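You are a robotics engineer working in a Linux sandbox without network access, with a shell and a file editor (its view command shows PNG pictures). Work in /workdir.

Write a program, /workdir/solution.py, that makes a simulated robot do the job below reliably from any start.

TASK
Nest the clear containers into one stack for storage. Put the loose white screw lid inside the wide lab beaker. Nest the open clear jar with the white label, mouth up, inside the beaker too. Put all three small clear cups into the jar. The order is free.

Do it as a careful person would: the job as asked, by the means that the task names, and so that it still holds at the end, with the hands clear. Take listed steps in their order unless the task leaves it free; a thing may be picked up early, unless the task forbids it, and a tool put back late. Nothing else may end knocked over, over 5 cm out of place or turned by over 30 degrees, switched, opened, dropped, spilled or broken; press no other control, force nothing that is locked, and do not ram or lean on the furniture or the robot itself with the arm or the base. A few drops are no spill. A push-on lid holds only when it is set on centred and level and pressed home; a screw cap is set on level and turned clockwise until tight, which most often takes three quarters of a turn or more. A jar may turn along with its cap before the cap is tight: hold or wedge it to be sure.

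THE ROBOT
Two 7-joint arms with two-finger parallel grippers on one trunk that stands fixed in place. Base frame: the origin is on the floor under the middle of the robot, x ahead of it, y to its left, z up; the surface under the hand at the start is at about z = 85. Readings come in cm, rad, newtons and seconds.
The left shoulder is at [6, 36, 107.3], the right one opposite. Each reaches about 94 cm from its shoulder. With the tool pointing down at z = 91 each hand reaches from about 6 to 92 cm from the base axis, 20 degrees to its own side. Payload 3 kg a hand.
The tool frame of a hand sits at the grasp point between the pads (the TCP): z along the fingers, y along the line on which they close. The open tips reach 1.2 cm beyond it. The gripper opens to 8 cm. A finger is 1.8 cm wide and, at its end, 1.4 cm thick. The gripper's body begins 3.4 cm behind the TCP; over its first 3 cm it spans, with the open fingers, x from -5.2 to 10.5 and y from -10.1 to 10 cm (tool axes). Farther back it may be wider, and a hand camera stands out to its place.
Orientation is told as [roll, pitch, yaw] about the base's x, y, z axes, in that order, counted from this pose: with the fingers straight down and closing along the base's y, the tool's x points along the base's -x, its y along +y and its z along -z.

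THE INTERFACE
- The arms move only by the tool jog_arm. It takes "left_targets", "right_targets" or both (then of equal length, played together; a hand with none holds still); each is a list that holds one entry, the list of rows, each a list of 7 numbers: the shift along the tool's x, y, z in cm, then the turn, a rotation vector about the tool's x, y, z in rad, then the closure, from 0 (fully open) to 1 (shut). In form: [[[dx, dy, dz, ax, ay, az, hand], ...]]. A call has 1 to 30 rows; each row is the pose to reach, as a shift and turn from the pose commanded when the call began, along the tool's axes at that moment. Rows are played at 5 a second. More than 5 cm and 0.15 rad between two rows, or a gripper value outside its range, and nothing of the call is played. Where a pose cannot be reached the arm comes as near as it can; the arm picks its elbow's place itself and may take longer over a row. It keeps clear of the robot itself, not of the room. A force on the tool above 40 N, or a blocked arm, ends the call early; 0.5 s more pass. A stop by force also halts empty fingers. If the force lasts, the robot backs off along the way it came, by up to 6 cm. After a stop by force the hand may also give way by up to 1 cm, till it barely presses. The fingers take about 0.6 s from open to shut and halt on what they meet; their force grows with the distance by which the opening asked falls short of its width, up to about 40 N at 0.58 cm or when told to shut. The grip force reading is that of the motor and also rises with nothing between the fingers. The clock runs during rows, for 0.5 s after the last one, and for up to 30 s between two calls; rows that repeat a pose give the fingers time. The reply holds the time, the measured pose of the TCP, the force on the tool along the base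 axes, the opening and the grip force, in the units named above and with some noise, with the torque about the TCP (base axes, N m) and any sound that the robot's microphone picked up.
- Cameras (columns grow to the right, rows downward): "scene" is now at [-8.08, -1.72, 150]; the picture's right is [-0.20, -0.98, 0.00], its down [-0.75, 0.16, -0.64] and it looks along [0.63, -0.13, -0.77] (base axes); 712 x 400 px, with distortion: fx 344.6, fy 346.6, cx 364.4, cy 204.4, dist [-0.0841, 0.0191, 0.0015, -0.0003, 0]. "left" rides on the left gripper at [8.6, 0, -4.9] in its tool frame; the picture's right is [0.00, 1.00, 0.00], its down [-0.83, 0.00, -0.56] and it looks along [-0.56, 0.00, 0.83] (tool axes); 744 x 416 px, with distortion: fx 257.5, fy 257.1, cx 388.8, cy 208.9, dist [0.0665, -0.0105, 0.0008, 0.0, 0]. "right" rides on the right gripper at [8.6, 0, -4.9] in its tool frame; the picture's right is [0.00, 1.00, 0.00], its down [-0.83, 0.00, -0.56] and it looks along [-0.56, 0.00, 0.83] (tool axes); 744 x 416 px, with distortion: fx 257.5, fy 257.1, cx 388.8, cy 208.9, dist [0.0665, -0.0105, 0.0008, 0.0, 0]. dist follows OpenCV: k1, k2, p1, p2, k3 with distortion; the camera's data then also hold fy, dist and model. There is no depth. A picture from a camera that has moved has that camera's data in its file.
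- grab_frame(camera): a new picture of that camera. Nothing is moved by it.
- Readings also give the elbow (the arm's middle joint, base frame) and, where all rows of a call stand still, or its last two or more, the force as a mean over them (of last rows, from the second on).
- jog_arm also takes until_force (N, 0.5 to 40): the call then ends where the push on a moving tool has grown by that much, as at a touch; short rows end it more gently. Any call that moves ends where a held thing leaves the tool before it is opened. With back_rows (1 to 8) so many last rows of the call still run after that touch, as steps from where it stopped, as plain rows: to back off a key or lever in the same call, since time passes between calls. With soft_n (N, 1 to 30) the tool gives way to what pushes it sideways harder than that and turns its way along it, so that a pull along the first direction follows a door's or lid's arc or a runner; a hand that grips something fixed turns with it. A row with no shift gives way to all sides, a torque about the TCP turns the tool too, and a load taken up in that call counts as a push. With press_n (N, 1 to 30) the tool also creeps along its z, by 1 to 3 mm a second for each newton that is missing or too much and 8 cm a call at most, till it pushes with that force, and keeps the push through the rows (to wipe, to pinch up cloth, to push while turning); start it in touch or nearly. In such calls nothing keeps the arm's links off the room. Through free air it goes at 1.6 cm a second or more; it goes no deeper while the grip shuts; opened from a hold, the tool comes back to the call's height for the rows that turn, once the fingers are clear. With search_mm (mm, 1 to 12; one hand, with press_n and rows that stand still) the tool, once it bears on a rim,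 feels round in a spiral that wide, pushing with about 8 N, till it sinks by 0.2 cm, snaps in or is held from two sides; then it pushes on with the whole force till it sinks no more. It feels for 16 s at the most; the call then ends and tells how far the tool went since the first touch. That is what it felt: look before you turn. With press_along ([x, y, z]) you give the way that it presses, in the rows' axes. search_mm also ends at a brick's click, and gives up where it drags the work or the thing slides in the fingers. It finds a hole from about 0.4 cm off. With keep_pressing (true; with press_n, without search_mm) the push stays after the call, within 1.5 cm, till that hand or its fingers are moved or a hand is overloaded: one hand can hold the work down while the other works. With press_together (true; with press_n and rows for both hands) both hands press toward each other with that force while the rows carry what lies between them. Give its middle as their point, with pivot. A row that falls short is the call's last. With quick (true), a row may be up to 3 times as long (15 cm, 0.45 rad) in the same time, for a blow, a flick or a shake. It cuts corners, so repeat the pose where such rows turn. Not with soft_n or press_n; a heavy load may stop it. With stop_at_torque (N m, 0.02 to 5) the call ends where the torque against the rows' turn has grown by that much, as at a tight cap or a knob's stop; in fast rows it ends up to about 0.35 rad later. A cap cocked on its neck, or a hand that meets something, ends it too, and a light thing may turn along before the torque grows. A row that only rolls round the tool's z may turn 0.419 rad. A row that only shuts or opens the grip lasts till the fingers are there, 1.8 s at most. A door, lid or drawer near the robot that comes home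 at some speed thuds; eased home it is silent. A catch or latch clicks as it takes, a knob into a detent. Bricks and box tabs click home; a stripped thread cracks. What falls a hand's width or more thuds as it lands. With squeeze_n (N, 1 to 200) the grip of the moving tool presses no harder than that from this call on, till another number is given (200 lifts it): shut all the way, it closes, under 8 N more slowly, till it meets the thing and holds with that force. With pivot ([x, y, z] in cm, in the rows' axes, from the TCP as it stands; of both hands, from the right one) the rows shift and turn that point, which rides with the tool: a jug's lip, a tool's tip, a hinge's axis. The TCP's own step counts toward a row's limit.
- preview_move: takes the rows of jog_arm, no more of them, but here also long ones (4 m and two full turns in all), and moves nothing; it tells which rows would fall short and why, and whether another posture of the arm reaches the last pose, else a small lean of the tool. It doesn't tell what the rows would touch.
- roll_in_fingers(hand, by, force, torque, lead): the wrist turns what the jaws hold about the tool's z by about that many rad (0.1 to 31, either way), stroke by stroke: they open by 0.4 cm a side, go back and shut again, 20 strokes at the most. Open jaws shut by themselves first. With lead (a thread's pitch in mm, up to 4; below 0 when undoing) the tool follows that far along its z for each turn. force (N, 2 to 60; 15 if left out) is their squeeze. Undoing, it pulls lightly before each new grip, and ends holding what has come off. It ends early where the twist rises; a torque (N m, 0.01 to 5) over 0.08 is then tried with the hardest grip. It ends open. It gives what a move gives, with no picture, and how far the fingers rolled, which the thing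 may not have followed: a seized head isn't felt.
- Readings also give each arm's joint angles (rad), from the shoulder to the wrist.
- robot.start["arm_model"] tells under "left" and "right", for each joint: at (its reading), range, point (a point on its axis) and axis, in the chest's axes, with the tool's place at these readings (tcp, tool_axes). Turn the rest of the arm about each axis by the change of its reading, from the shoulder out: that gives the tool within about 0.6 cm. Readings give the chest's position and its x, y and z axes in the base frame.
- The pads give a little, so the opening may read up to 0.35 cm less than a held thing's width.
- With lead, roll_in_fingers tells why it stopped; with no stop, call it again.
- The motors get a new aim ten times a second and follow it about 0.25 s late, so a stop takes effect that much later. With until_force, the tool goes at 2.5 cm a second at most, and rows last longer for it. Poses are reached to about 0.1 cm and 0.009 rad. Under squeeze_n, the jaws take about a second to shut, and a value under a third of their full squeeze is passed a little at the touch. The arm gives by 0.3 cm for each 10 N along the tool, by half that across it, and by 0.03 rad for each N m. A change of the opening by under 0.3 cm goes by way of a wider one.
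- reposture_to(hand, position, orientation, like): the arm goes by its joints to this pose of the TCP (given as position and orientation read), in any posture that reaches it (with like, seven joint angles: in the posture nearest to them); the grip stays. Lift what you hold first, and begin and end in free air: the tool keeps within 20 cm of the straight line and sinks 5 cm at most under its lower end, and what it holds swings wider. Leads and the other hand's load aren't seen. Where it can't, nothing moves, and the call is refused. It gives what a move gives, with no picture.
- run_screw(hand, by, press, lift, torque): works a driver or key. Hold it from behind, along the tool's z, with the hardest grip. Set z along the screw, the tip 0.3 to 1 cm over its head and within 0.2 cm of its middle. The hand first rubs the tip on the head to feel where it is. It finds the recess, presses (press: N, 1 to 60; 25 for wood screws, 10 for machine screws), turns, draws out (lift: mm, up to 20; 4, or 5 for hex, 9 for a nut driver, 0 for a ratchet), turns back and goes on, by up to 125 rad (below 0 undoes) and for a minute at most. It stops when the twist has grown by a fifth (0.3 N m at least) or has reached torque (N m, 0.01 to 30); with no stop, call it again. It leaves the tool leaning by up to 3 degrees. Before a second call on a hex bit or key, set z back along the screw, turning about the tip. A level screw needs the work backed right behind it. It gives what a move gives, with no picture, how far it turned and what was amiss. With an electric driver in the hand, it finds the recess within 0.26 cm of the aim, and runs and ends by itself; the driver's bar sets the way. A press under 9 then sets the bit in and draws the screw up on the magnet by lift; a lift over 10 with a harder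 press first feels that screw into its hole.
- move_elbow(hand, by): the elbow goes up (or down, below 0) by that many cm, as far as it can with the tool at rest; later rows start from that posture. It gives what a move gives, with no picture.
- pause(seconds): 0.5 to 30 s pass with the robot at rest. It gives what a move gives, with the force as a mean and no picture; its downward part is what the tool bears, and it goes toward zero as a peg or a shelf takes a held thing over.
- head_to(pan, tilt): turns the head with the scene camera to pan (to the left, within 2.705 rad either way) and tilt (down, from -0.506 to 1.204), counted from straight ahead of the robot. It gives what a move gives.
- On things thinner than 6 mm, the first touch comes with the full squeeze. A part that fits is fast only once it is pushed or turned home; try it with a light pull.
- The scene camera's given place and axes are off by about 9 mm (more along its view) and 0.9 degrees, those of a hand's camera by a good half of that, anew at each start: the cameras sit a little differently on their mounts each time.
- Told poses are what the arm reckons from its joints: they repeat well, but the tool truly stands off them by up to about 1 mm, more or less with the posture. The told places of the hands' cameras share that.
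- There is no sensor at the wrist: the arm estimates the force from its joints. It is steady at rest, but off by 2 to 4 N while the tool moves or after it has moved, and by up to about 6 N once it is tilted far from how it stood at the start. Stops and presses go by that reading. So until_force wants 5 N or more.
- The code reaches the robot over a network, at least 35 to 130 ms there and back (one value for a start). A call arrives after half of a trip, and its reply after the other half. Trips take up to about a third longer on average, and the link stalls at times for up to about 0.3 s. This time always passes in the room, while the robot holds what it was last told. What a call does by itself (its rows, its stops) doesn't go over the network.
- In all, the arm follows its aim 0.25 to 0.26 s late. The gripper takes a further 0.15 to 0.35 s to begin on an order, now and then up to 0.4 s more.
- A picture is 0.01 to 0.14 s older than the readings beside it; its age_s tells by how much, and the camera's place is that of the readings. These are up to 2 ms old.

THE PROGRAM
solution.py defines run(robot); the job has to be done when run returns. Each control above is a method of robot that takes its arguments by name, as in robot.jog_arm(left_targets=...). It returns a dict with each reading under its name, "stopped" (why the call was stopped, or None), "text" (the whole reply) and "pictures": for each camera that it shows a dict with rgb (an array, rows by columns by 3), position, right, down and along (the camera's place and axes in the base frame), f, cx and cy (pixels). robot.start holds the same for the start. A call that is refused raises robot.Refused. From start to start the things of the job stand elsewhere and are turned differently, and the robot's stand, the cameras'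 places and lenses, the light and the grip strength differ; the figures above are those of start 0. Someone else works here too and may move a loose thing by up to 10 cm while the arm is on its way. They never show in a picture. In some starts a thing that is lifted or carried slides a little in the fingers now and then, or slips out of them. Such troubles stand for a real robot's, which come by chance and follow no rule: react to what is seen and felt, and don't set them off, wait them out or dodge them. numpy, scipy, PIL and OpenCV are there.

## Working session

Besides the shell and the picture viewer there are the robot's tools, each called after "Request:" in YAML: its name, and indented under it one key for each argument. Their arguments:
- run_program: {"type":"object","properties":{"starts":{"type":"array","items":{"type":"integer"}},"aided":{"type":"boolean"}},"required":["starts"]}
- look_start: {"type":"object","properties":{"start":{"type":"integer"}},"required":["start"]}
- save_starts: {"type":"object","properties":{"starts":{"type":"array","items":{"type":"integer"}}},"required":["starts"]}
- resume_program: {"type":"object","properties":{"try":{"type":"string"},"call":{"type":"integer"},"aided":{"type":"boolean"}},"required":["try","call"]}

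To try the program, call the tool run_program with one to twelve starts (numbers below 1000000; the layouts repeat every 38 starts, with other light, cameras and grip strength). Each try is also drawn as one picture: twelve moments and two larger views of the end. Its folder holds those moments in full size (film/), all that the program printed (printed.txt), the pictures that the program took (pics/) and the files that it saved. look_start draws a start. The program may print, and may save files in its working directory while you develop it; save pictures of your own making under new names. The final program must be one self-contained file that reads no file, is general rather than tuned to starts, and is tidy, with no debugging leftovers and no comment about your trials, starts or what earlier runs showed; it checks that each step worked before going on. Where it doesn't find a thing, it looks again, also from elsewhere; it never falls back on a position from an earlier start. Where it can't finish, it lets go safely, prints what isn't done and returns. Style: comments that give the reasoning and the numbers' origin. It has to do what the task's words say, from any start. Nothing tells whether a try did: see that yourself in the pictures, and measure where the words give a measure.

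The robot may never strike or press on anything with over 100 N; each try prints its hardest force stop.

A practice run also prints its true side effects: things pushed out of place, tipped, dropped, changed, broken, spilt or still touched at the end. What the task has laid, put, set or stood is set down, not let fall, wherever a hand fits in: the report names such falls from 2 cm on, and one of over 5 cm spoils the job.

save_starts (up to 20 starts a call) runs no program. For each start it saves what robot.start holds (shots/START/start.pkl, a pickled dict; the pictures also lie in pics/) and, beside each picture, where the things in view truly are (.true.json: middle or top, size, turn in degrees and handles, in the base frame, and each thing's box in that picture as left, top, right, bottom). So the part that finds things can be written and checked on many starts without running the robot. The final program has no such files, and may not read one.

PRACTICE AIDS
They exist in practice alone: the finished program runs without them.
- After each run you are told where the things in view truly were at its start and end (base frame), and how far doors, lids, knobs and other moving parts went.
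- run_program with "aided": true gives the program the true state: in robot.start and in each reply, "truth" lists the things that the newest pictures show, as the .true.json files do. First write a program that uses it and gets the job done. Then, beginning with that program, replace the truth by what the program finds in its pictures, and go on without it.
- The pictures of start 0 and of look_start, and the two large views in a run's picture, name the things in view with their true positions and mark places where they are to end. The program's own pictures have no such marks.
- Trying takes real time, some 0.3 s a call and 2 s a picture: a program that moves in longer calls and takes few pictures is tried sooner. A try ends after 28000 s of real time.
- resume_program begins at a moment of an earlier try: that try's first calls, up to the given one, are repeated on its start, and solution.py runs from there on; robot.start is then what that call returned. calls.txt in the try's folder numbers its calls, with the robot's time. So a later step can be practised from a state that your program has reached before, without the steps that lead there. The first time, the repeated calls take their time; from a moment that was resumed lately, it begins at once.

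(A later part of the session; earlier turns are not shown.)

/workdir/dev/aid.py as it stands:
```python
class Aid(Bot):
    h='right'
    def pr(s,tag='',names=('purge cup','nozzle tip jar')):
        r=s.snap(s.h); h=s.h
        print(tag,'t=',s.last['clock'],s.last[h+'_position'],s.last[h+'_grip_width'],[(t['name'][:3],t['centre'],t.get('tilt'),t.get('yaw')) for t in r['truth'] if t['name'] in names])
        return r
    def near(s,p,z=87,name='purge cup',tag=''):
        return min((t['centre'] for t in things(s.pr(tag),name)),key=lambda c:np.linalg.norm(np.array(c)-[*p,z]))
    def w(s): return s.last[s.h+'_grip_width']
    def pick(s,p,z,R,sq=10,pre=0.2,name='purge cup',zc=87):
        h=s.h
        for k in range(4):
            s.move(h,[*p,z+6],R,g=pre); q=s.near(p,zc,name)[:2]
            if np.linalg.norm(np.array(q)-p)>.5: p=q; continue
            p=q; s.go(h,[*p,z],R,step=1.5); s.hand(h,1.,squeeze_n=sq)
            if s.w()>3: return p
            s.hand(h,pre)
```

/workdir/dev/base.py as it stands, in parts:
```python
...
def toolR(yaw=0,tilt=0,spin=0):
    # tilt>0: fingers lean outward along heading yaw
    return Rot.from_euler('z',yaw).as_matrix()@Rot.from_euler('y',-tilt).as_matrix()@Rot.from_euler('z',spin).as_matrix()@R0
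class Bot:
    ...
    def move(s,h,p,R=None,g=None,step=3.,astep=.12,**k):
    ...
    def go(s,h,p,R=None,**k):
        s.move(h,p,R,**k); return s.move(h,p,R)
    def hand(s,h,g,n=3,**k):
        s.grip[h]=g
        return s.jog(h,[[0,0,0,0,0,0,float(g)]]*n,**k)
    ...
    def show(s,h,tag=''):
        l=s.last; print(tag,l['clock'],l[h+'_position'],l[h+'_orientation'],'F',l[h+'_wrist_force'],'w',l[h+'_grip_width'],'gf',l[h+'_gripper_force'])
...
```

View /workdir/start0/pics/000_scene.png

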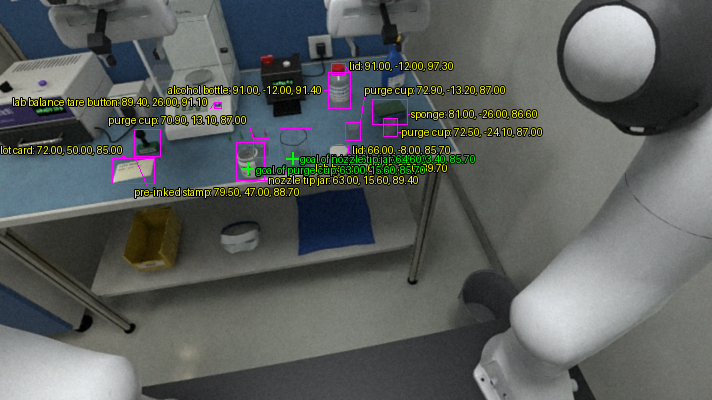

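View /workdir/runs/012_start0/film.png

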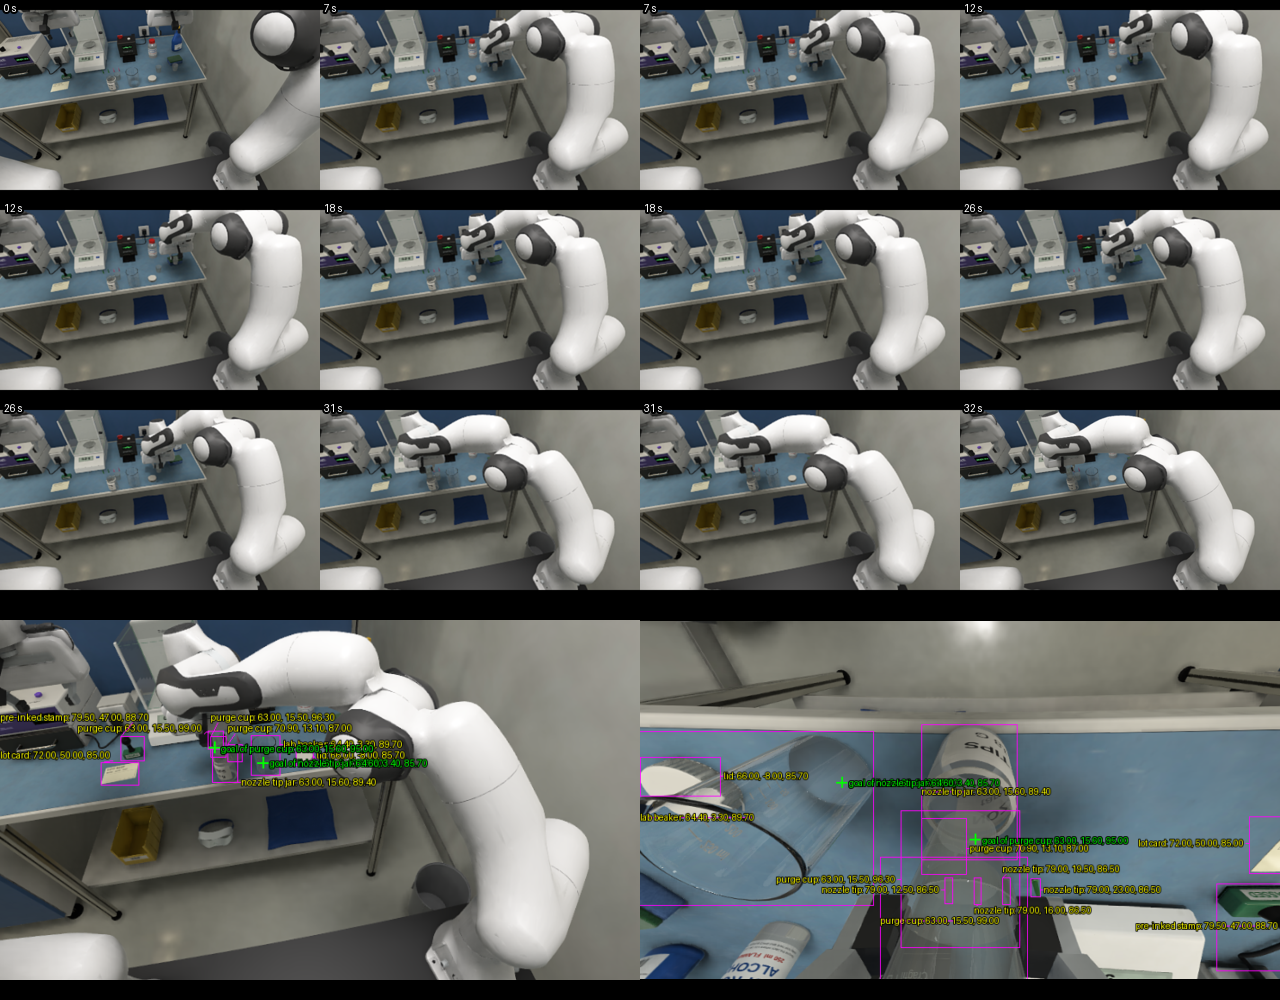

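```bash
cd /workdir && cat > dev/e10.py <<'EOF'
SPIN=0.0
def run(robot):
    b=Aid(robot); h='right'; R=toolR(spin=SPIN); b.grip[h]=1.
    b.last=robot.pause(seconds=.5)
    J=[63,15.6]
    b.go(h,[*J,98.9],R); b.pr('above')
    b.move(h,[*J,95.3],R,step=.4); b.show(h,'low'); b.pr('low')
    b.hand(h,.35); b.pr('released')
    b.move(h,[*J,99.5],R); b.hand(h,1-2.6/8); b.pr('up')
    z=98.3
    b.move(h,[*J,z],R)
    while z>95.1:
        z-=.4
        b.move(h,[*J,z],R,step=.2); b.pr('push F=%s'%b.last[h+'_wrist_force'][2])
        if b.last[h+'_wrist_force'][2]>20: break
    b.move(h,[*J,102],R); b.pr('end')
EOF
cat dev/base.py dev/aid.py dev/e10.py > solution.py
```

```text
(no output)
```

Request:
resume_program:
  try: "012_start0"
  call: 26
  aided: true

```text
start 0: the program ran to its end; ended at 51 s after 22 calls; force stops 0; side effects: none; picture: runs/013_start0/film.png
truly, at the start (base frame, cm): lid middle [66.0, -8.0, 85.7], turned -90.0 degrees; lab beaker middle [64.4, 3.3, 89.7], turned 13.0 degrees; nozzle tip jar middle [63.0, 15.6, 89.4], turned -175.0 degrees; purge cup middle [70.9, 13.1, 87.0], turned -77.0 degrees; purge cup middle [72.5, -24.1, 87.0], turned 103.0 degrees; purge cup middle [72.9, -13.2, 87.0], turned 37.0 degrees; lid middle [91.0, -12.0, 97.3], turned -90.0 degrees; sponge middle [81.0, -26.0, 86.6]; nozzle tip middle [79.0, 23.0, 86.5], turned -90.0 degrees; nozzle tip middle [79.0, 19.5, 86.5], turned -90.0 degrees; lab balance tare button middle [89.4, 26.0, 91.1], slid to -0.0 (shut 0.0, open 0.2); alcohol bottle middle [91.0, -12.0, 91.4], turned -90.0 degrees; pre-inked stamp middle [79.5, 47.0, 88.7], turned -85.0 degrees; nozzle tip middle [79.0, 16.0, 86.5], turned -90.0 degrees; lot card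 middle [72.0, 50.0, 85.0], turned -86.0 degrees; nozzle tip middle [79.0, 12.5, 86.5], turned -90.0 degrees
truly, at the end (base frame, cm): lid middle [66.0, -8.0, 85.7], turned -90.0 degrees; lab beaker middle [64.4, 3.3, 89.7], turned 13.0 degrees; nozzle tip jar middle [63.1, 15.6, 89.4], turned -175.0 degrees; purge cup middle [70.9, 13.1, 87.0], turned -77.0 degrees; purge cup middle [63.1, 15.6, 94.5], turned 103.0 degrees; purge cup middle [63.0, 15.6, 92.0], turned 37.0 degrees; nozzle tip middle [79.0, 16.0, 86.5], turned -90.0 degrees; nozzle tip middle [79.0, 12.5, 86.5], turned -90.0 degrees; nozzle tip middle [79.0, 19.5, 86.5], turned -90.0 degrees; nozzle tip middle [79.0, 23.0, 86.5], turned -90.0 degrees; lab balance tare button middle [89.4, 26.0, 91.1], slid to -0.0 (shut 0.0, open 0.2); pre-inked stamp middle [79.5, 47.0, 88.7], turned -85.0 degrees; lot card middle [72.0, 50.0, 85.0], turned -86.0 degrees; lab balance side door middle [101.3, 21.8, 104.2], slid to 0.0 (shut 0.0, open 10.8); lid middle [91.0, -12.0, 97.3], turned -90.0 degrees; printer power switch middle [102.5, 9.5, 97.0], turned to 90.0 degrees (shut 0.0, open 90.0)
truly, parts that move: lab balance tare button slides from 0 (shut) to 2 (open) mm: -0 at the start, -0 to -0 on the way, -0 at the end; degreaser spray bottle trigger turns from 0 (shut) to 20 (open) degrees: -0 at the start, -0 to -0 on the way, -0 at the end; white print button slides from 0 (shut) to 4 (open) mm: -0 at the start, -0 to -0 on the way, -0 at the end; lab balance side door slides from 0 (shut) to 108 (open) mm: 0 at the start, 0 to 0 on the way, 0 at the end; printer power switch turns from 0 (shut) to 90 (open) degrees: 90 at the start, 90 to 90 on the way, 90 at the end
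above t= 34.7 [63.01, 15.57, 98.9] 3.76 [('noz', [63.0, 15.6, 89.4], 0, -175.0), ('pur', [70.9, 13.1, 87.0], 0, -77.0), ('pur', [62.9, 15.5, 99.0], 0, 103.0), ('pur', [62.9, 15.5, 96.3], 0, 37.0)]
low 37.4 [63.0, 15.66, 95.28] [-0.001, -0.003, -0.005] F [-1.7, 0.4, 1.0] w 3.76 gf 6.2
low t= 37.4 [63.0, 15.66, 95.28] 3.76 [('noz', [63.0, 15.6, 89.4], 0, -175.0), ('pur', [70.9, 13.1, 87.0], 0, -77.0), ('pur', [62.9, 15.6, 95.4], 0, 102.0), ('pur', [62.9, 15.6, 92.7], 0, 36.0)]
released t= 39.0 [63.0, 15.66, 95.28] 5.14 [('noz', [63.0, 15.6, 89.4], 0, -175.0), ('pur', [70.9, 13.1, 87.0], 0, -77.0), ('pur', [63.0, 15.6, 94.8], 0, 102.0), ('pur', [63.0, 15.6, 92.0], 0, 36.0)]
up t= 43.2 [63.01, 15.56, 99.58] 2.66 [('noz', [63.0, 15.6, 89.4], 0, -175.0), ('pur', [70.9, 13.1, 87.0], 0, -77.0), ('pur', [63.0, 15.6, 94.8], 0, 102.0), ('pur', [63.0, 15.6, 92.0], 0, 36.0)]
push F=2.4 t= 45.2 [62.98, 15.61, 97.89] 2.66 [('noz', [63.0, 15.6, 89.4], 0, -175.0), ('pur', [70.9, 13.1, 87.0], 0, -77.0), ('pur', [63.0, 15.6, 94.7], 0, 102.0), ('pur', [63.0, 15.6, 92.0], 0, 36.0)]
push F=5.8 t= 46.3 [63.02, 15.63, 97.85] 2.66 [('noz', [63.0, 15.6, 89.4], 0, -175.0), ('pur', [70.9, 13.1, 87.0], 0, -77.0), ('pur', [63.0, 15.6, 94.6], 0, 102.0), ('pur', [63.0, 15.6, 92.0], 0, 36.0)]
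push F=13.7 t= 47.7 [63.0, 15.65, 97.65] 2.66 [('noz', [63.0, 15.6, 89.4], 0, -174.0), ('pur', [70.9, 13.1, 87.0], 0, -77.0), ('pur', [63.0, 15.6, 94.5], 0, 103.0), ('pur', [63.0, 15.6, 92.0], 0, 37.0)]
push F=27.2 t= 49.4 [63.05, 15.66, 97.65] 2.66 [('noz', [63.1, 15.6, 89.4], 0, -175.0), ('pur', [70.9, 13.1, 87.0], 0, -77.0), ('pur', [63.1, 15.7, 94.5], 0, 103.0), ('pur', [63.1, 15.6, 91.9], 1, 37.0)]
end t= 50.6 [62.94, 15.5, 100.03] 2.66 [('noz', [63.1, 15.6, 89.4], 0, -175.0), ('pur', [70.9, 13.1, 87.0], 0, -77.0), ('pur', [63.1, 15.6, 94.5], 0, 103.0), ('pur', [63.0, 15.6, 92.0], 0, 37.0)]
```

```bash
cd /workdir && for r in 005_start0 006_start0 007_start0 008_start0 009_start0 010_start0 010_start3 011_start0; do echo == $r; cut -c1-330 runs/$r/printed.txt | sed "s/\[('noz'/[('n'/" | tail -28; done | cut -c1-260 | head -220
```

```text
== 005_start0
      nozzle tip jar [63.0, 15.6, 96.3] 1 178.0 [91.9, 100.8]
      purge cup [70.9, 13.1, 87.0] 0 -77.0 [85.0, 89.0]
      purge cup [62.9, 15.6, 97.3] 5 98.0 [95.1, 99.5]
      purge cup [73.1, -13.1, 87.0] 0 36.0 [85.0, 89.0]
push 95.6 94.2 [63.03, 15.59, 95.59] [0.005, -0.002, -0.004] F [-0.8, 0.4, 0.1] w 0.0 gf 31.2
push 95.4 96.0 [63.02, 15.6, 95.38] [-0.003, 0.0, -0.003] F [-1.3, 0.6, -0.2] w 0.0 gf 30.7
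push 95.2 97.9 [62.99, 15.62, 95.21] [0.002, -0.001, 0.004] F [1.3, 0.8, 0.4] w 0.0 gf 31.0
push 95.0 99.7 [62.98, 15.63, 95.01] [0.002, -0.002, 0.004] F [-0.6, 0.2, -0.3] w 0.0 gf 31.7
push 94.8 101.5 [62.96, 15.5, 94.8] [0.002, -0.002, -0.005] F [0.1, 0.6, -0.2] w 0.0 gf 31.3
push 94.6 103.4 [63.04, 15.67, 94.63] [-0.004, 0.005, 0.004] F [0.2, 0.4, 0.8] w 0.0 gf 30.7
push 94.4 105.2 [63.02, 15.55, 94.35] [-0.004, 0.005, -0.005] F [0.1, 0.0, 0.2] w 0.0 gf 31.3
push 94.2 107.2 [63.01, 15.63, 94.21] [0.005, -0.005, 0.003] F [0.1, 0.8, -0.6] w 0.0 gf 31.0
push 94.0 109.0 [63.0, 15.63, 94.04] [0.0, 0.0, -0.002] F [-0.1, 0.2, 0.0] w 0.0 gf 31.0
push 93.8 110.9 [62.99, 15.55, 93.81] [0.0, 0.0, -0.002] F [-1.3, 0.6, 0.5] w 0.0 gf 31.3
push 93.6 112.7 [62.99, 15.64, 93.57] [0.0, 0.0, -0.002] F [0.4, -1.2, -0.1] w 0.0 gf 31.2
push 93.4 114.5 [62.97, 15.59, 93.41] [0.0, 0.0, 0.007] F [0.1, 0.5, -0.1] w 0.0 gf 31.0
push 93.2 116.4 [63.06, 15.57, 93.19] [0.0, 0.0, -0.002] F [-0.6, 0.5, -0.8] w 0.0 gf 31.3
push 93.0 118.2 [62.97, 15.6, 92.99] [0.0, 0.0, -0.002] F [1.2, 0.6, 0.5] w 0.0 gf 31.4
push 92.8 120.0 [62.97, 15.58, 92.81] [0.0, 0.0, -0.002] F [0.3, -0.8, 0.1] w 0.0 gf 31.1
push 92.6 121.9 [63.1, 15.68, 92.65] [0.002, 0.0, 0.007] F [-1.5, -0.3, 2.0] w 0.0 gf 30.8
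      nozzle tip jar [63.2, 15.5, 89.4] 1 147.0 [85.0, 93.9]
      purge cup [70.9, 13.1, 87.0] 0 -77.0 [85.0, 89.0]
      purge cup [63.1, 15.9, 87.5] 1 68.0 [85.4, 89.5]
      purge cup [73.1, -13.1, 87.0] 0 36.0 [85.0, 89.0]
      nozzle tip jar [63.1, 15.4, 89.4] 0 147.0 [85.0, 93.8]
      purge cup [70.9, 13.1, 87.0] 0 -77.0 [85.0, 89.0]
      purge cup [63.1, 15.8, 87.4] 0 68.0 [85.4, 89.4]
      purge cup [73.1, -13.1, 87.0] 0 36.0 [85.0, 89.0]
== 006_start0
      lid [64.0, 2.6, 86.1] 0 174.0 [85.4, 86.9]
      nozzle tip jar [63.8, 2.6, 91.3] 0 -173.0 [86.9, 95.7]
      purge cup [70.9, 13.1, 87.0] 0 -77.0 [85.0, 89.0]
      purge cup [63.7, 3.0, 89.3] 0 112.0 [87.3, 91.3]
      purge cup [80.2, -7.5, 87.0] 0 39.0 [85.0, 89.0]
push 100.9 [64.31, 3.26, 101.15] [-0.54, 0.68, 0.46] 0.0
push 100.6 [64.31, 3.3, 100.82] [0.34, 1.42, 0.49] 0.0
push 100.3 [64.33, 3.28, 100.5] [0.31, 2.06, 0.17] 0.0
push 100.0 [64.33, 3.28, 100.22] [0.03, 1.2, -0.03] 0.0
push 99.7 [64.33, 3.29, 99.92] [-0.99, 1.15, -0.17] 0.0
push 99.4 [64.35, 3.28, 99.59] [-0.68, -0.04, -1.33] 0.0
push 99.1 [64.36, 3.28, 99.27] [-0.81, 1.03, -0.09] 0.0
push 98.8 [64.38, 3.26, 99.01] [-1.26, 1.88, 1.09] 0.0
push 98.5 [64.35, 3.27, 98.71] [-1.15, 0.79, 0.65] 0.0
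push 98.2 [64.37, 3.27, 98.38] [-0.44, -0.36, 0.93] 0.0
push 97.9 [64.32, 3.26, 98.06] [-1.12, 1.14, -0.59] 0.0
push 97.6 [64.33, 3.26, 97.81] [-1.38, 1.67, 0.01] 0.0
push 97.3 [64.33, 3.27, 97.49] [-1.06, 1.96, -0.89] 0.0
      lid [64.0, 2.6, 86.1] 0 174.0 [85.4, 86.9]
      nozzle tip jar [63.8, 2.6, 91.3] 0 -173.0 [86.9, 95.7]
      purge cup [70.9, 13.1, 87.0] 0 -77.0 [85.0, 89.0]
      purge cup [63.7, 3.0, 89.3] 0 112.0 [87.3, 91.3]
      purge cup [80.2, -7.5, 87.0] 0 39.0 [85.0, 89.0]
      lid [64.0, 2.6, 86.1] 0 174.0 [85.4, 86.9]
      nozzle tip jar [63.8, 2.6, 91.3] 0 -173.0 [86.9, 95.7]
      purge cup [70.9, 13.1, 87.0] 0 -77.0 [85.0, 89.0]
      purge cup [63.7, 3.0, 89.3] 0 112.0 [87.3, 91.3]
      purge cup [80.2, -7.5, 87.0] 0 39.0 [85.0, 89.0]
== 007_start0
    t= 18.2 [([70.9, 13.1, 87.0], 0, -77.0), ([73.1, -13.2, 89.9], 0, 103.0), ([73.1, -13.2, 87.0], 0, 37.0)]
    t= 19.5 [([70.9, 13.1, 87.0], 0, -77.0), ([73.1, -13.2, 92.5], 1, 103.0), ([73.1, -13.2, 87.0], 0, 37.0)]
above [0.3, 0] 21.9 [73.43, -13.18, 94.07] [0.0, 0.002, 0.0] F [0.2, 0.1, 1.6] w 3.7 gf 7.5
STOP stopped in row 5 (right hand): the force on the tool changed by as much as was asked; the commanded pose now lies on the row's line, as far along as the tool got
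   down 23.5 [73.48, -13.19, 93.43] [0.0, -0.001, 0.0] F [-0.7, 0.4, -1.1] w 3.7 gf 6.9
    t= 23.5 [([70.9, 13.1, 87.0], 0, -77.0), ([73.7, -13.2, 90.9], 5, 103.0), ([73.7, -13.2, 87.0], 0, 37.0)]
    t= 24.6 [([70.9, 13.1, 87.0], 0, -77.0), ([73.5, -13.2, 92.5], 5, 103.0), ([73.7, -13.2, 87.0], 0, 37.0)]
above [0, 0.15] 27.0 [73.76, -13.07, 94.07] [0.0, -0.001, 0.0] F [-0.8, 0.9, 0.2] w 3.7 gf 7.4
   down 28.7 [73.71, -13.01, 92.6] [0.0, -0.001, 0.0] F [0.4, -0.7, 2.7] w 3.72 gf 7.0
    t= 28.7 [([70.9, 13.1, 87.0], 0, -77.0), ([74.1, -13.0, 90.1], 10, 104.0), ([74.3, -13.0, 87.0], 1, 38.0)]
    t= 30.0 [([70.9, 13.1, 87.0], 0, -77.0), ([74.0, -13.1, 92.3], 10, 104.0), ([74.2, -13.0, 87.0], 0, 38.0)]
above [0, 0.3] 32.4 [74.21, -12.66, 93.97] [0.0, -0.002, 0.0] F [-1.1, 0.3, 0.4] w 3.72 gf 8.1
STOP stopped in row 5 (right hand): the force on the tool changed by as much as was asked; the commanded pose now lies on the row's line, as far along as the tool got
   down 34.0 [74.26, -12.66, 93.05] [0.0, -0.002, 0.0] F [-0.2, -0.2, 0.6] w 3.72 gf 7.2
    t= 34.0 [([70.9, 13.1, 87.0], 0, -77.0), ([74.9, -12.6, 90.6], 19, 104.0), ([74.8, -12.7, 87.2], 12, 37.0)]
    t= 35.1 [([70.9, 13.1, 87.0], 0, -77.0), ([74.8, -12.6, 92.5], 19, 104.0), ([75.2, -12.5, 87.0], 0, 36.0)]
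above [-0.25, 0] 37.5 [75.06, -12.44, 94.05] [0.0, -0.004, 0.0] F [-0.9, 1.4, -0.3] w 3.72 gf 7.1
   down 39.3 [74.88, -12.55, 92.67] [0.002, -0.005, 0.0] F [-0.7, 1.1, 3.7] w 3.7 gf 7.2
    t= 39.3 [([70.9, 13.1, 87.0], 0, -77.0), ([75.8, -12.4, 90.3], 28, 105.0), ([76.4, -12.2, 87.0], 0, 35.0)]
    t= 40.5 [([70.9, 13.1, 87.0], 0, -77.0), ([75.8, -12.4, 92.4], 28, 105.0), ([76.3, -12.2, 87.0], 0, 35.0)]
above [0, 0] 42.9 [76.29, -12.21, 93.94] [-0.007, -0.003, 0.0] F [-1.6, 0.0, -0.2] w 3.7 gf 7.8
   down 45.8 [76.39, -12.13, 91.95] [0.009, -0.005, 0.002] F [-2.0, 2.1, 4.8] w 3.63 gf 9.9
    t= 45.8 [([70.9, 13.1, 87.0], 0, -77.0), ([77.5, -11.9, 90.2], 38, 108.0), ([78.1, -11.7, 87.0], 1, 37.0)]
    t= 47.3 [([70.9, 13.1, 87.0], 0, -77.0), ([77.3, -12.0, 92.9], 37, 108.0), ([77.9, -11.8, 87.0], 0, 38.0)]
    t= 49.0 [([70.9, 13.1, 87.0], 0, -77.0), ([77.4, -12.0, 97.3], 37, 108.0), ([77.9, -11.8, 87.0], 0, 38.0)]
    t= 49.0 [([70.9, 13.1, 87.0], 0, -77.0), ([77.4, -12.0, 97.3], 37, 108.0), ([77.9, -11.8, 87.0], 0, 38.0)]
    t= 49.0 [([70.9, 13.1, 87.0], 0, -77.0), ([77.4, -12.0, 97.3], 37, 108.0), ([77.9, -11.8, 87.0], 0, 38.0)]
    t= 49.0 [([70.9, 13.1, 87.0], 0, -77.0), ([77.4, -12.0, 97.3], 37, 108.0), ([77.9, -11.8, 87.0], 0, 38.0)]
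== 008_start0
chest axes: [[1.0, 0.0, 0.0], [0.0, 1.0, 0.0], [0.0, 0.0, 1.0]]
head pan, tilt: [-0.204, 0.878]
    t= 28.7 [([70.9, 13.1, 87.0], 0, -77.0), ([66.0, -20.9, 87.0], 0, 108.0), ([72.9, -13.2, 87.0], 0, 37.0)]
    t= 31.1 [([70.9, 13.1, 87.0], 0, -77.0), ([66.0, -20.9, 87.0], 0, 108.0), ([72.9, -13.2, 87.0], 0, 37.0)]
gripped 37.7 [72.95, -13.19, 92.06] [-0.005, 0.002, 0.0] F [0.0, -1.2, 0.0] w 0.0 gf 10.2
    t= 44.5 [([70.9, 13.1, 87.0], 0, -77.0), ([66.0, -20.9, 87.0], 0, 108.0), ([72.9, -13.2, 87.0], 0, 37.0)]
    t= 50.1 [([70.9, 13.1, 87.0], 0, -77.0), ([66.0, -20.9, 87.0], 0, 108.0), ([72.9, -13.2, 87.0], 0, 37.0)]
    t= 65.7 [([70.9, 13.1, 87.0], 0, -77.0), ([66.0, -20.9, 87.0], 0, 108.0), ([72.9, -13.2, 87.0], 0, 37.0)]
    t= 81.4 [([70.9, 13.1, 87.0], 0, -77.0), ([66.0, -20.9, 87.0], 0, 108.0), ([72.9, -13.2, 87.0], 0, 37.0)]
    t= 84.0 [([70.9, 13.1, 87.0], 0, -77.0), ([66.0, -20.9, 87.0], 0, 108.0), ([72.9, -13.2, 87.0], 0, 37.0)]
STOP stopped in row 18 (left hand): the force on the tool changed by as much as was asked; the commanded pose now lies on the row's line, as far along as the tool got
down 101.0 [70.04, 35.96, 86.28] [-0.002, -0.004, -0.007] F [-0.4, 1.1, -0.5] w 0.0 gf 30.5
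[0.037, 0.545, -0.038, 1.868, 0.033, 0.726, -0.028] [-0.08, -0.25, -0.05]
STOP stopped in row 16 (left hand): the force on the tool passed its limit at 40 N (the readings are from after the stop); the commanded pose is now the measured one
cam side .5 111.5 [70.05, 35.97, 86.54] [0.0, -0.501, 0.003] F [-1.1, 2.5, -0.1] w 0.38 gf 0.1
[0.017, 0.489, -0.009, 2.197, 0.059, -0.045, -0.045] [-0.19, -0.22, -0.14]
STOP stopped in row 17 (left hand): the force on the tool changed by as much as was asked; the commanded pose now lies on the row's line, as far along as the tool got
cam side .8 122.0 [69.89, 35.97, 86.53] [-0.002, -0.799, 0.005] F [-0.1, 1.7, 1.2] w 0.0 gf 0.2
[-0.12, 0.588, 0.159, 2.272, 0.147, -0.52, -0.176] [-0.23, 0.03, -0.13]
STOP stopped in row 16 (left hand): the force on the tool changed by as much as was asked; the commanded pose now lies on the row's line, as far along as the tool got
y side .5 134.6 [70.0, 36.05, 86.79] [0.503, 0.002, -1.57] F [1.0, 1.1, 0.8] w 0.0 gf 0.1
[-0.803, 0.667, 0.73, 2.047, -1.408, 0.288, -0.541] [-0.09, -0.03, -0.05]
STOP stopped in row 17 (left hand): the force on the tool changed by as much as was asked; the commanded pose now lies on the row's line, as far along as the tool got
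back side .7 147.5 [69.91, 36.1, 86.54] [-0.002, 0.698, 3.14] F [-0.8, 1.7, -0.2] w 0.0 gf 0.1
[-1.012, 0.84, 0.955, 2.039, -2.061, 0.391, -1.665] [-0.16, -0.21, -0.04]
STOP stopped in row 16 (left hand): the force on the tool changed by as much as was asked; the commanded pose now lies on the row's line, as far along as the tool got
back side 1.0 157.8 [69.99, 36.03, 86.89] [0.0, 0.991, -3.138] F [-1.8, 1.3, 2.2] w 0.0 gf 0.2
[-1.129, 0.958, 1.082, 2.101, -2.704, 0.553, -1.206] [-0.08, 0.18, -0.27]
== 009_start0
lifted 13.7 [72.48, -24.1, 95.99] [0.002, 0.0, 0.0] F [-0.3, -0.1, -0.2] w 3.7 gf 7.3
    t= 13.7 [([70.9, 13.1, 87.0], 0, -77.0), ([72.4, -24.2, 93.4], 0, 103.0), ([72.9, -13.2, 87.0], 0, 37.0)]
STOP stopped in row 4 (right hand): the held thing left the tool; the commanded pose is now the measured one
    t= 20.7 [([70.9, 13.1, 87.0], 0, -77.0), ([72.6, -20.1, 87.0], 0, 109.0), ([72.9, -13.2, 87.0], 0, 37.0)]
pressed 29.8 [72.85, -13.22, 91.42] [0.002, 0.0, -0.001] F [0.6, 1.0, 0.2] w 2.56 gf 0.2
clock: 29.8
left_position: [55.0, 40.03, 121.99]
left_orientation: [0.0, 0.0, 0.002]
left_wrist_force: [-0.7, 1.8, -2.5]
left_moment: [-0.32, -0.27, 0.01]
left_grip_width: 8.0
left_gripper_force: 0.0
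left_joint angles: [0.021, -0.22, -0.091, 1.93, -0.021, 1.429, -0.065]
left_elbow: [7.11, 36.7, 139.
    t= 29.8 [([70.9, 13.1, 87.0], 0, -77.0), ([72.6, -20.1, 87.0], 0, 109.0), ([72.9, -13.2, 87.0], 0, 37.0)]
    t= 32.6 [([70.9, 13.1, 87.0], 0, -77.0), ([72.6, -20.1, 87.0], 0, 109.0), ([72.9, -13.2, 87.0], 0, 37.0)]
gripped 39.0 [72.92, -13.22, 92.17] [0.002, 0.0, 0.009] F [-0.9, -0.5, -0.2] w 0.0 gf 3.7
    t= 45.7 [([70.9, 13.1, 87.0], 0, -77.0), ([72.6, -20.1, 87.0], 0, 109.0), ([72.9, -13.2, 87.0], 0, 37.0)]
    t= 51.4 [([70.9, 13.1, 87.0], 0, -77.0), ([72.6, -20.1, 87.0], 0, 109.0), ([72.9, -13.2, 87.0], 0, 37.0)]
    t= 67.0 [([70.9, 13.1, 87.0], 0, -77.0), ([72.6, -20.1, 87.0], 0, 109.0), ([72.9, -13.2, 87.0], 0, 37.0)]
    t= 82.6 [([70.9, 13.1, 87.0], 0, -77.0), ([72.6, -20.1, 87.0], 0, 109.0), ([72.9, -13.2, 87.0], 0, 37.0)]
    t= 85.2 [([70.9, 13.1, 87.0], 0, -77.0), ([72.6, -20.1, 87.0], 0, 109.0), ([72.9, -13.2, 87.0], 0, 37.0)]
edge 0.3 101.1 [58.98, 36.07, 84.77] [0.0, 0.0, 0.0] F [0.0, 0.2, -0.1] w 8.0 gf 0.2
edge 4.2 110.8 [57.92, 36.01, 80.85] [-0.002, -0.004, 0.0] F [-1.4, 1.9, -0.7] w 8.0 gf 0.1
STOP stopped in row 22 (left hand): the force on the tool changed by as much as was asked; the commanded pose now lies on the row's line, as far along as the tool got
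edge 5.5 118.4 [54.85, 36.05, 79.45] [-0.002, -0.007, 0.0] F [0.2, 0.5, -0.8] w 8.0 gf 0.0
STOP stopped in row 22 (left hand): the force on the tool changed by as much as was asked; the commanded pose now lies on the row's line, as far along as the tool got
edge 8 125.8 [54.88, 36.0, 77.06] [0.003, -0.007, 0.0] F [-1.0, 1.6, 1.7] w 8.0 gf 0.2
== 010_start0
    t= 26.1 [73.05, -13.18, 92.8] 2.68 [([70.9, 13.1, 87.0], 0, -77.0), ([73.0, -13.2, 89.6], 0, 103.0), ([73.0, -13.2, 87.0], 0, 38.0)]
    t= 28.5 [72.97, -13.26, 97.19] 6.38 [([70.9, 13.1, 87.0], 0, -77.0), ([73.0, -13.2, 89.6], 0, 104.0), ([73.0, -13.2, 87.0], 0, 38.0)]
    t= 40.8 [72.98, -13.16, 93.15] 3.7 [([70.9, 13.1, 87.0], 0, -77.0), ([72.9, -13.2, 90.6], 0, 104.0), ([72.9, -13.2, 87.0], 0, 38.0)]
    t= 46.5 [72.98, -13.16, 93.15] 3.7 [([70.9, 13.1, 87.0], 0, -77.0), ([72.9, -13.2, 90.6], 0, 104.0), ([72.9, -13.2, 87.0], 0, 38.0)]
    t= 62.1 [72.98, -13.16, 93.15] 3.7 [([70.9, 13.1, 87.0], 0, -77.0), ([72.9, -13.2, 90.6], 0, 104.0), ([72.9, -13.2, 87.0], 0, 38.0)]
    t= 77.7 [72.98, -13.16, 93.15] 3.69 [([70.9, 13.1, 87.0], 0, -77.0), ([72.9, -13.2, 90.6], 0, 104.0), ([72.9, -13.2, 87.0], 0, 38.0)]
    t= 80.3 [73.04, -13.18, 93.22] 3.69 [([70.9, 13.1, 87.0], 0, -77.0), ([72.9, -13.2, 90.6], 0, 104.0), ([72.9, -13.2, 87.0], 0, 38.0)]
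{'stopped': None, 'text': 'right hand would fall short: row 1 (row 1: the arm is stretched; short by 17.3 cm and 0.0 rad; no clear posture reaches the last pose from here)', 'right hand would fall short': 'row 1 (row 1: the arm is stretched; short by 17.3 cm a
clock: 91.9
left_position: [49.96, 40.01, 121.98]
left_orientation: [0.0, 0.0, 0.002]
left_wrist_force: [-0.1, 1.2, -1.2]
left_moment: [0.01, -0.17, 0.04]
left_grip_width: 8.0
left_gripper_force: 0.1
left_joint angles: [0.023, -0.374, -0.093, 2.079, -0.035, 1.435, -0.059]
left_elbow: [2.11, 36.9, 139.69]
right_position: [62.01, -25.0, 115.0]
right_orientation: [0.002, 0.297, 3.14]
right_wrist_force: [-0.3, 0.9, 0.4]
right_moment: [-0.08, -0.04, 0.14]
right_grip_width: 5.59
right_gripper_force: 0.0
right_joint angles: [0.379, -0.129, -0.162, 2.1, -0.11, 0.883, -2.868]
right_elbow: [10.19, -35.81, 139.7]
chest position: [-0.01, 0.01, 107.29]
chest axes: [[1.0, 0.0, 0.0001], [0.0, 1.0, 0.0], [-0.0001, 0.0, 1.0]]
head pan, tilt: [-0.204, 0.878] 5.1236443519592285
== 010_start3
    t= 26.1 [74.37, -8.3, 92.96] 2.65 [([74.4, -8.3, 87.0], 0, -45.0), ([77.2, 5.4, 87.0], 0, 15.0), ([74.3, -8.3, 89.7], 0, -170.0)]
    t= 27.8 [74.29, -8.32, 97.27] 6.45 [([74.3, -8.3, 87.0], 0, -45.0), ([77.2, 5.4, 87.0], 0, 15.0), ([74.3, -8.3, 89.7], 0, -170.0)]
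    t= 39.3 [74.27, -8.3, 93.16] 3.75 [([74.3, -8.3, 87.0], 0, -46.0), ([77.2, 5.4, 87.0], 0, 15.0), ([74.3, -8.3, 90.6], 1, -170.0)]
    t= 44.9 [74.28, -8.3, 93.16] 3.75 [([74.3, -8.3, 87.0], 0, -46.0), ([77.2, 5.4, 87.0], 0, 15.0), ([74.3, -8.3, 90.6], 1, -170.0)]
    t= 60.5 [74.28, -8.3, 93.16] 3.75 [([74.3, -8.3, 87.0], 0, -46.0), ([77.2, 5.4, 87.0], 0, 15.0), ([74.3, -8.3, 90.6], 1, -170.0)]
    t= 76.1 [74.28, -8.3, 93.16] 3.75 [([74.3, -8.3, 87.0], 0, -46.0), ([77.2, 5.4, 87.0], 0, 15.0), ([74.3, -8.3, 90.6], 1, -170.0)]
    t= 78.7 [74.27, -8.35, 93.22] 3.75 [([74.3, -8.3, 87.0], 0, -46.0), ([77.2, 5.4, 87.0], 0, 15.0), ([74.3, -8.3, 90.7], 1, -170.0)]
{'stopped': None, 'text': 'right hand would fall short: row 1 (row 1: the arm is stretched; short by 17.2 cm and 0.0 rad; no clear posture reaches the last pose from here)', 'right hand would fall short': 'row 1 (row 1: the arm is stretched; short by 17.2 cm a
clock: 90.2
left_position: [49.96, 39.99, 121.98]
left_orientation: [-0.002, 0.0, 0.002]
left_wrist_force: [0.0, -0.3, -1.0]
left_moment: [0.13, 0.07, 0.13]
left_grip_width: 8.0
left_gripper_force: 0.1
left_joint angles: [0.016, -0.374, -0.089, 2.079, -0.031, 1.435, -0.059]
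left_elbow: [2.11, 36.8, 139.69]
right_position: [62.01, -24.99, 114.99]
right_orientation: [0.002, 0.304, 3.138]
right_wrist_force: [-0.2, 0.2, -1.3]
right_moment: [0.21, 0.02, 0.08]
right_grip_width: 5.65
right_gripper_force: 0.0
right_joint angles: [0.321, -0.131, -0.106, 2.105, -0.105, 0.873, -2.871]
right_elbow: [10.1, -35.62, 139.72]
chest position: [0.0, 0.0, 107.32]
chest axes: [[1.0, 0.0, 0.0], [0.0, 1.0, 0.0], [0.0, 0.0, 1.0]]
head pan, tilt: [-0.098, 0.848] 5.006448745727539
== 011_start0
 t= 4.7 [72.58, -24.09, 95.62] 6.4 [('n', [63.0, 15.6, 89.4], 0, -175.0), ('pur', [70.9, 13.1, 87.0], 0, -77.0), ('pur', [70.5, -23.3, 87.0], 0, 102.0), ('pur', [72.9, -13.2, 87.0], 0, 37.0)]
 t= 5.6 [70.47, -23.34, 95.52] 6.4 [('n', [63.0, 15.6, 89.4], 0, -175.0), ('pur', [70.9, 13.1, 87.0], 0, -77.0), ('pur', [65.5, -21.2, 87.0], 0, 99.0), ('pur', [72.9, -13.2, 87.0], 0, 37.0)]
 t= 6.6 [65.46, -21.19, 95.63] 6.4 [('n', [63.0, 15.6, 89.4], 0, -175.0), ('pur', [70.9, 13.1, 87.0], 0, -77.0), ('pur', [65.5, -21.2, 87.0], 0, 99.0), ('pur', [72.9, -13.2, 87.0], 0, 37.0)]
 t= 15.5 [72.87, -13.17, 94.98] 3.63 [('n', [63.0, 15.6, 89.4], 0, -175.0), ('pur', [70.9, 13.1, 87.0], 0, -77.0), ('pur', [72.9, -13.3, 92.3], 1, 110.0), ('pur', [72.9, -13.2, 87.0], 0, 37.0)]
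pressed 20.1 [72.96, -13.22, 92.23] [-0.003, -0.009, -0.004] F [-1.0, 0.3, 4.7] w 3.63 gf 9.2
lifted t= 20.9 [72.92, -13.23, 93.43] 3.63 [('n', [63.0, 15.6, 89.4], 0, -175.0), ('pur', [70.9, 13.1, 87.0], 0, -77.0), ('pur', [72.9, -13.3, 90.7], 1, 110.0), ('pur', [73.0, -13.3, 87.0], 0, 37.0)]
  wait t= 22.0 [72.93, -13.22, 93.46] 3.63 [('n', [63.0, 15.6, 89.4], 0, -175.0), ('pur', [70.9, 13.1, 87.0], 0, -77.0), ('pur', [73.0, -13.3, 90.8], 1, 110.0), ('pur', [73.0, -13.3, 87.0], 0, 37.0)]
pressed 25.1 [72.97, -13.18, 92.22] [0.0, 0.0, 0.005] F [0.0, 0.5, 5.2] w 3.63 gf 9.8
lifted t= 25.8 [72.93, -13.21, 93.43] 3.63 [('n', [63.0, 15.6, 89.4], 0, -175.0), ('pur', [70.9, 13.1, 87.0], 0, -77.0), ('pur', [72.9, -13.3, 90.7], 1, 111.0), ('pur', [72.8, -13.3, 87.0], 0, 39.0)]
  wait t= 27.0 [72.92, -13.22, 93.45] 3.63 [('n', [63.0, 15.6, 89.4], 0, -175.0), ('pur', [70.9, 13.1, 87.0], 0, -77.0), ('pur', [72.9, -13.3, 90.8], 1, 111.0), ('pur', [72.8, -13.3, 87.0], 0, 39.0)]
  wait t= 28.1 [72.92, -13.22, 93.45] 3.63 [('n', [63.0, 15.6, 89.4], 0, -175.0), ('pur', [70.9, 13.1, 87.0], 0, -77.0), ('pur', [72.9, -13.3, 90.8], 1, 111.0), ('pur', [72.8, -13.3, 87.0], 0, 39.0)]
  wait t= 29.2 [72.92, -13.22, 93.45] 3.63 [('n', [63.0, 15.6, 89.4], 0, -175.0), ('pur', [70.9, 13.1, 87.0], 0, -77.0), ('pur', [72.9, -13.3, 90.8], 1, 111.0), ('pur', [72.8, -13.3, 87.0], 0, 39.0)]
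 t= 34.7 [62.85, 15.54, 103.98] 3.63 [('n', [63.0, 15.6, 89.4], 0, -175.0), ('pur', [70.9, 13.1, 87.0], 0, -77.0), ('pur', [62.9, 15.5, 101.3], 1, 110.0), ('pur', [72.8, -13.3, 87.0], 0, 39.0)]
trial 0 t= 41.1 [63.01, 15.48, 96.01] 4.83 [('n', [63.0, 15.6, 89.4], 0, -175.0), ('pur', [70.9, 13.1, 87.0], 0, -77.0), ('pur', [63.5, 15.6, 87.4], 0, 115.0), ('pur', [72.8, -13.3, 87.0], 0, 39.0)]
```

```bash
cd /workdir && cat runs/013_start0/calls.txt | tr '\n' ';' && cat > dev/e11.py <<'EOF'
def run(robot):
    b=Aid(robot); h='right'; R=toolR(); b.grip[h]=1-2.6/8
    b.last=robot.pause(seconds=.5)
    J=[63,15.6]
    b.go(h,[*J,98.3],R); b.pr('above')
    b.move(h,[*J,97.85],R,step=.1); b.pr('touch F=%s'%b.last[h+'_wrist_force'][2])
    for k in range(1,13):
        b.move(h,[*J,97.8],toolR(spin=np.radians(4*k)),astep=.03); b.pr('turn %d F=%s'%(4*k,b.last[h+'_wrist_force'][2]))
    b.move(h,[*J,102],R); b.pr('end')
EOF
sed -i "s/def pr(s,tag='',names=('purge cup','nozzle tip jar')):/def pr(s,tag='',names=('purge cup','nozzle tip jar'),rad=None):/" dev/aid.py
python3 - <<'EOF'
s=open('/workdir/dev/aid.py').read()
s=s.replace("""print(tag,'t=',s.last['clock'],s.last[h+'_position'],s.last[h+'_grip_width'],[(t['name'][:3],t['centre'],t.get('tilt'),t.get('yaw')) for t in r['truth'] if t['name'] in names])""",
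"""P=np.array(s.last[h+'_position'])
        print(tag,'t=',s.last['clock'],s.last[h+'_position'],s.last[h+'_grip_width'],' | '.join('%s %s %s/%s'%(t['name'][:1],' '.join(map(str,t['centre'])),t.get('tilt'),t.get('yaw')) for t in r['truth'] if t['name'] in names and np.linalg.norm((P-t['centre'])[:2])<s.rad))""").replace("h='right'\n","h='right'; rad=4\n",1)
open('/workdir/dev/aid.py','w').write(s)
EOF
cat dev/base.py dev/aid.py dev/e11.py > solution.py
```

```text
1 1.8 s jog_arm;2 3.5 s jog_arm;3 4.9 s jog_arm;4 5.0 s grab_frame;5 6.5 s jog_arm;6 7.3 s jog_arm;7 10.9 s jog_arm;8 12.2 s jog_arm;9 13.6 s jog_arm;10 13.7 s grab_frame;11 14.5 s jog_arm;12 15.2 s jog_arm;13 16.6 s jog_arm;14 18.2 s jog_arm;15 19.0 s jog_arm;16 20.3 s jog_arm;17 20.3 s grab_frame;18 21.9 s jog_arm;19 22.7 s jog_arm;20 26.1 s jog_arm;21 27.6 s jog_arm;22 30.4 s jog_arm;23 30.5 s grab_frame;24 31.2 s jog_arm;25 32.0 s jog_arm;26 32.1 s grab_frame;27 33.2 s pause;28 33.9 s jog_arm;29 34.7 s jog_arm;30 34.8 s grab_frame;31 37.4 s jog_arm;32 37.4 s grab_frame;33 39.0 s jog_arm;34 39.1 s grab_frame;35 40.2 s jog_arm;36 43.2 s jog_arm;37 43.3 s grab_frame;38 44.1 s jog_arm;39 45.2 s jog_arm;40 45.3 s grab_frame;41 46.3 s jog_arm;42 46.4 s grab_frame;43 47.7 s jog_arm;44 47.8 s grab_frame;45 49.4 s jog_arm;46 49.4 s grab_frame;47 50.6 s jog_arm;48 50.6 s grab_frame;
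```

Request:
resume_program:
  try: "013_start0"
  call: 37
  aided: true

```text
start 0: the program ran to its end; ended at 65 s after 32 calls; force stops 0; side effects: none; picture: runs/014_start0/film.png
truly, at the start (base frame, cm): lid middle [66.0, -8.0, 85.7], turned -90.0 degrees; lab beaker middle [64.4, 3.3, 89.7], turned 13.0 degrees; nozzle tip jar middle [63.0, 15.6, 89.4], turned -175.0 degrees; purge cup middle [70.9, 13.1, 87.0], turned -77.0 degrees; purge cup middle [72.5, -24.1, 87.0], turned 103.0 degrees; purge cup middle [72.9, -13.2, 87.0], turned 37.0 degrees; lid middle [91.0, -12.0, 97.3], turned -90.0 degrees; sponge middle [81.0, -26.0, 86.6]; nozzle tip middle [79.0, 23.0, 86.5], turned -90.0 degrees; nozzle tip middle [79.0, 19.5, 86.5], turned -90.0 degrees; lab balance tare button middle [89.4, 26.0, 91.1], slid to -0.0 (shut 0.0, open 0.2); alcohol bottle middle [91.0, -12.0, 91.4], turned -90.0 degrees; pre-inked stamp middle [79.5, 47.0, 88.7], turned -85.0 degrees; nozzle tip middle [79.0, 16.0, 86.5], turned -90.0 degrees; lot card middle [72.0, 50.0, 85.0], turned -86.0 degrees; nozzle tip middle [79.0, 12.5, 86.5], turned -90.0 degrees
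truly, at the end (base frame, cm): lid middle [66.0, -8.0, 85.7], turned -90.0 degrees; lab beaker middle [64.4, 3.3, 89.7], turned 13.0 degrees; nozzle tip jar middle [63.1, 15.4, 89.4], turned -139.0 degrees; purge cup middle [70.9, 13.1, 87.0], turned -77.0 degrees; purge cup middle [63.1, 15.4, 94.7], turned 140.0 degrees; purge cup middle [63.1, 15.3, 92.0], turned 72.0 degrees; nozzle tip middle [79.0, 16.0, 86.5], turned -90.0 degrees; nozzle tip middle [79.0, 12.5, 86.5], turned -90.0 degrees; nozzle tip middle [79.0, 19.5, 86.5], turned -90.0 degrees; nozzle tip middle [79.0, 23.0, 86.5], turned -90.0 degrees; lab balance tare button middle [89.4, 26.0, 91.1], slid to -0.0 (shut 0.0, open 0.2); pre-inked stamp middle [79.5, 47.0, 88.7], turned -85.0 degrees; lab balance side door middle [101.3, 21.8, 104.2], slid to 0.0 (shut 0.0, open 10.8); lot card middle [72.0, 50.0, 85.0], turned -86.0 degrees; printer power switch middle [102.5, 9.5, 97.0], turned to 90.0 degrees (shut 0.0, open 90.0); alcohol bottle middle [91.0, -12.0, 91.4], turned -90.0 degrees
truly, parts that move: lab balance tare button slides from 0 (shut) to 2 (open) mm: -0 at the start, -0 to -0 on the way, -0 at the end; lab balance side door slides from 0 (shut) to 108 (open) mm: 0 at the start, 0 to 0 on the way, 0 at the end; printer power switch turns from 0 (shut) to 90 (open) degrees: 90 at the start, 90 to 90 on the way, 90 at the end
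above t= 45.9 [62.94, 15.6, 98.29] 2.66 n 63.0 15.6 89.4 0/-175.0 | p 63.0 15.6 94.8 0/102.0 | p 63.0 15.6 92.0 0/36.0
touch F=0.5 t= 47.5 [62.99, 15.65, 97.89] 2.66 n 63.0 15.6 89.4 0/-175.0 | p 63.0 15.6 94.7 0/102.0 | p 63.0 15.6 92.0 0/36.0
turn 4 F=2.3 t= 48.8 [63.0, 15.63, 97.86] 2.66 n 63.0 15.6 89.4 0/-172.0 | p 63.0 15.6 94.7 0/106.0 | p 63.0 15.6 92.0 0/39.0
turn 8 F=3.8 t= 50.0 [63.01, 15.58, 97.86] 2.66 n 63.0 15.5 89.4 0/-168.0 | p 63.0 15.5 94.7 0/110.0 | p 63.0 15.5 92.0 0/43.0
turn 12 F=3.4 t= 51.3 [63.02, 15.56, 97.85] 2.66 n 63.0 15.5 89.4 0/-165.0 | p 63.0 15.5 94.7 0/113.0 | p 63.0 15.5 92.0 0/46.0
turn 16 F=4.9 t= 52.5 [63.01, 15.57, 97.84] 2.66 n 63.1 15.5 89.4 0/-161.0 | p 63.0 15.5 94.7 0/117.0 | p 63.0 15.5 92.0 0/50.0
turn 20 F=4.9 t= 53.8 [63.03, 15.67, 97.82] 2.66 n 63.1 15.6 89.4 0/-158.0 | p 63.1 15.6 94.6 0/120.0 | p 63.1 15.6 92.0 0/53.0
turn 24 F=5.0 t= 55.2 [63.01, 15.62, 97.8] 2.67 n 63.0 15.6 89.4 0/-154.0 | p 63.0 15.5 94.6 0/125.0 | p 63.0 15.5 92.0 0/57.0
turn 28 F=5.3 t= 56.5 [63.0, 15.58, 97.81] 2.66 n 63.0 15.5 89.4 0/-150.0 | p 63.0 15.5 94.6 0/128.0 | p 63.0 15.5 92.0 0/61.0
turn 32 F=4.2 t= 57.7 [63.0, 15.6, 97.81] 2.66 n 63.0 15.5 89.4 0/-146.0 | p 63.0 15.5 94.6 0/132.0 | p 63.0 15.5 92.0 0/65.0
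turn 36 F=5.3 t= 59.0 [62.97, 15.61, 97.82] 2.66 n 63.1 15.5 89.4 0/-144.0 | p 63.1 15.5 94.6 0/135.0 | p 63.1 15.5 92.0 0/67.0
turn 40 F=7.5 t= 60.2 [63.03, 15.59, 97.82] 2.66 n 63.1 15.5 89.4 0/-140.0 | p 63.1 15.5 94.6 0/138.0 | p 63.1 15.5 92.0 0/71.0
turn 44 F=9.1 t= 61.5 [63.0, 15.66, 97.8] 2.66 n 63.1 15.5 89.4 0/-137.0 | p 63.1 15.6 94.6 0/142.0 | p 63.1 15.5 92.0 0/74.0
turn 48 F=7.3 t= 62.7 [63.0, 15.57, 97.81] 2.66 n 63.1 15.5 89.4 0/-133.0 | p 63.1 15.5 94.6 0/146.0 | p 63.1 15.5 92.0 0/78.0
end t= 64.8 [62.92, 15.58, 101.58] 2.66 n 63.1 15.4 89.4 0/-139.0 | p 63.1 15.4 94.7 0/140.0 | p 63.1 15.3 92.0 0/72.0
```

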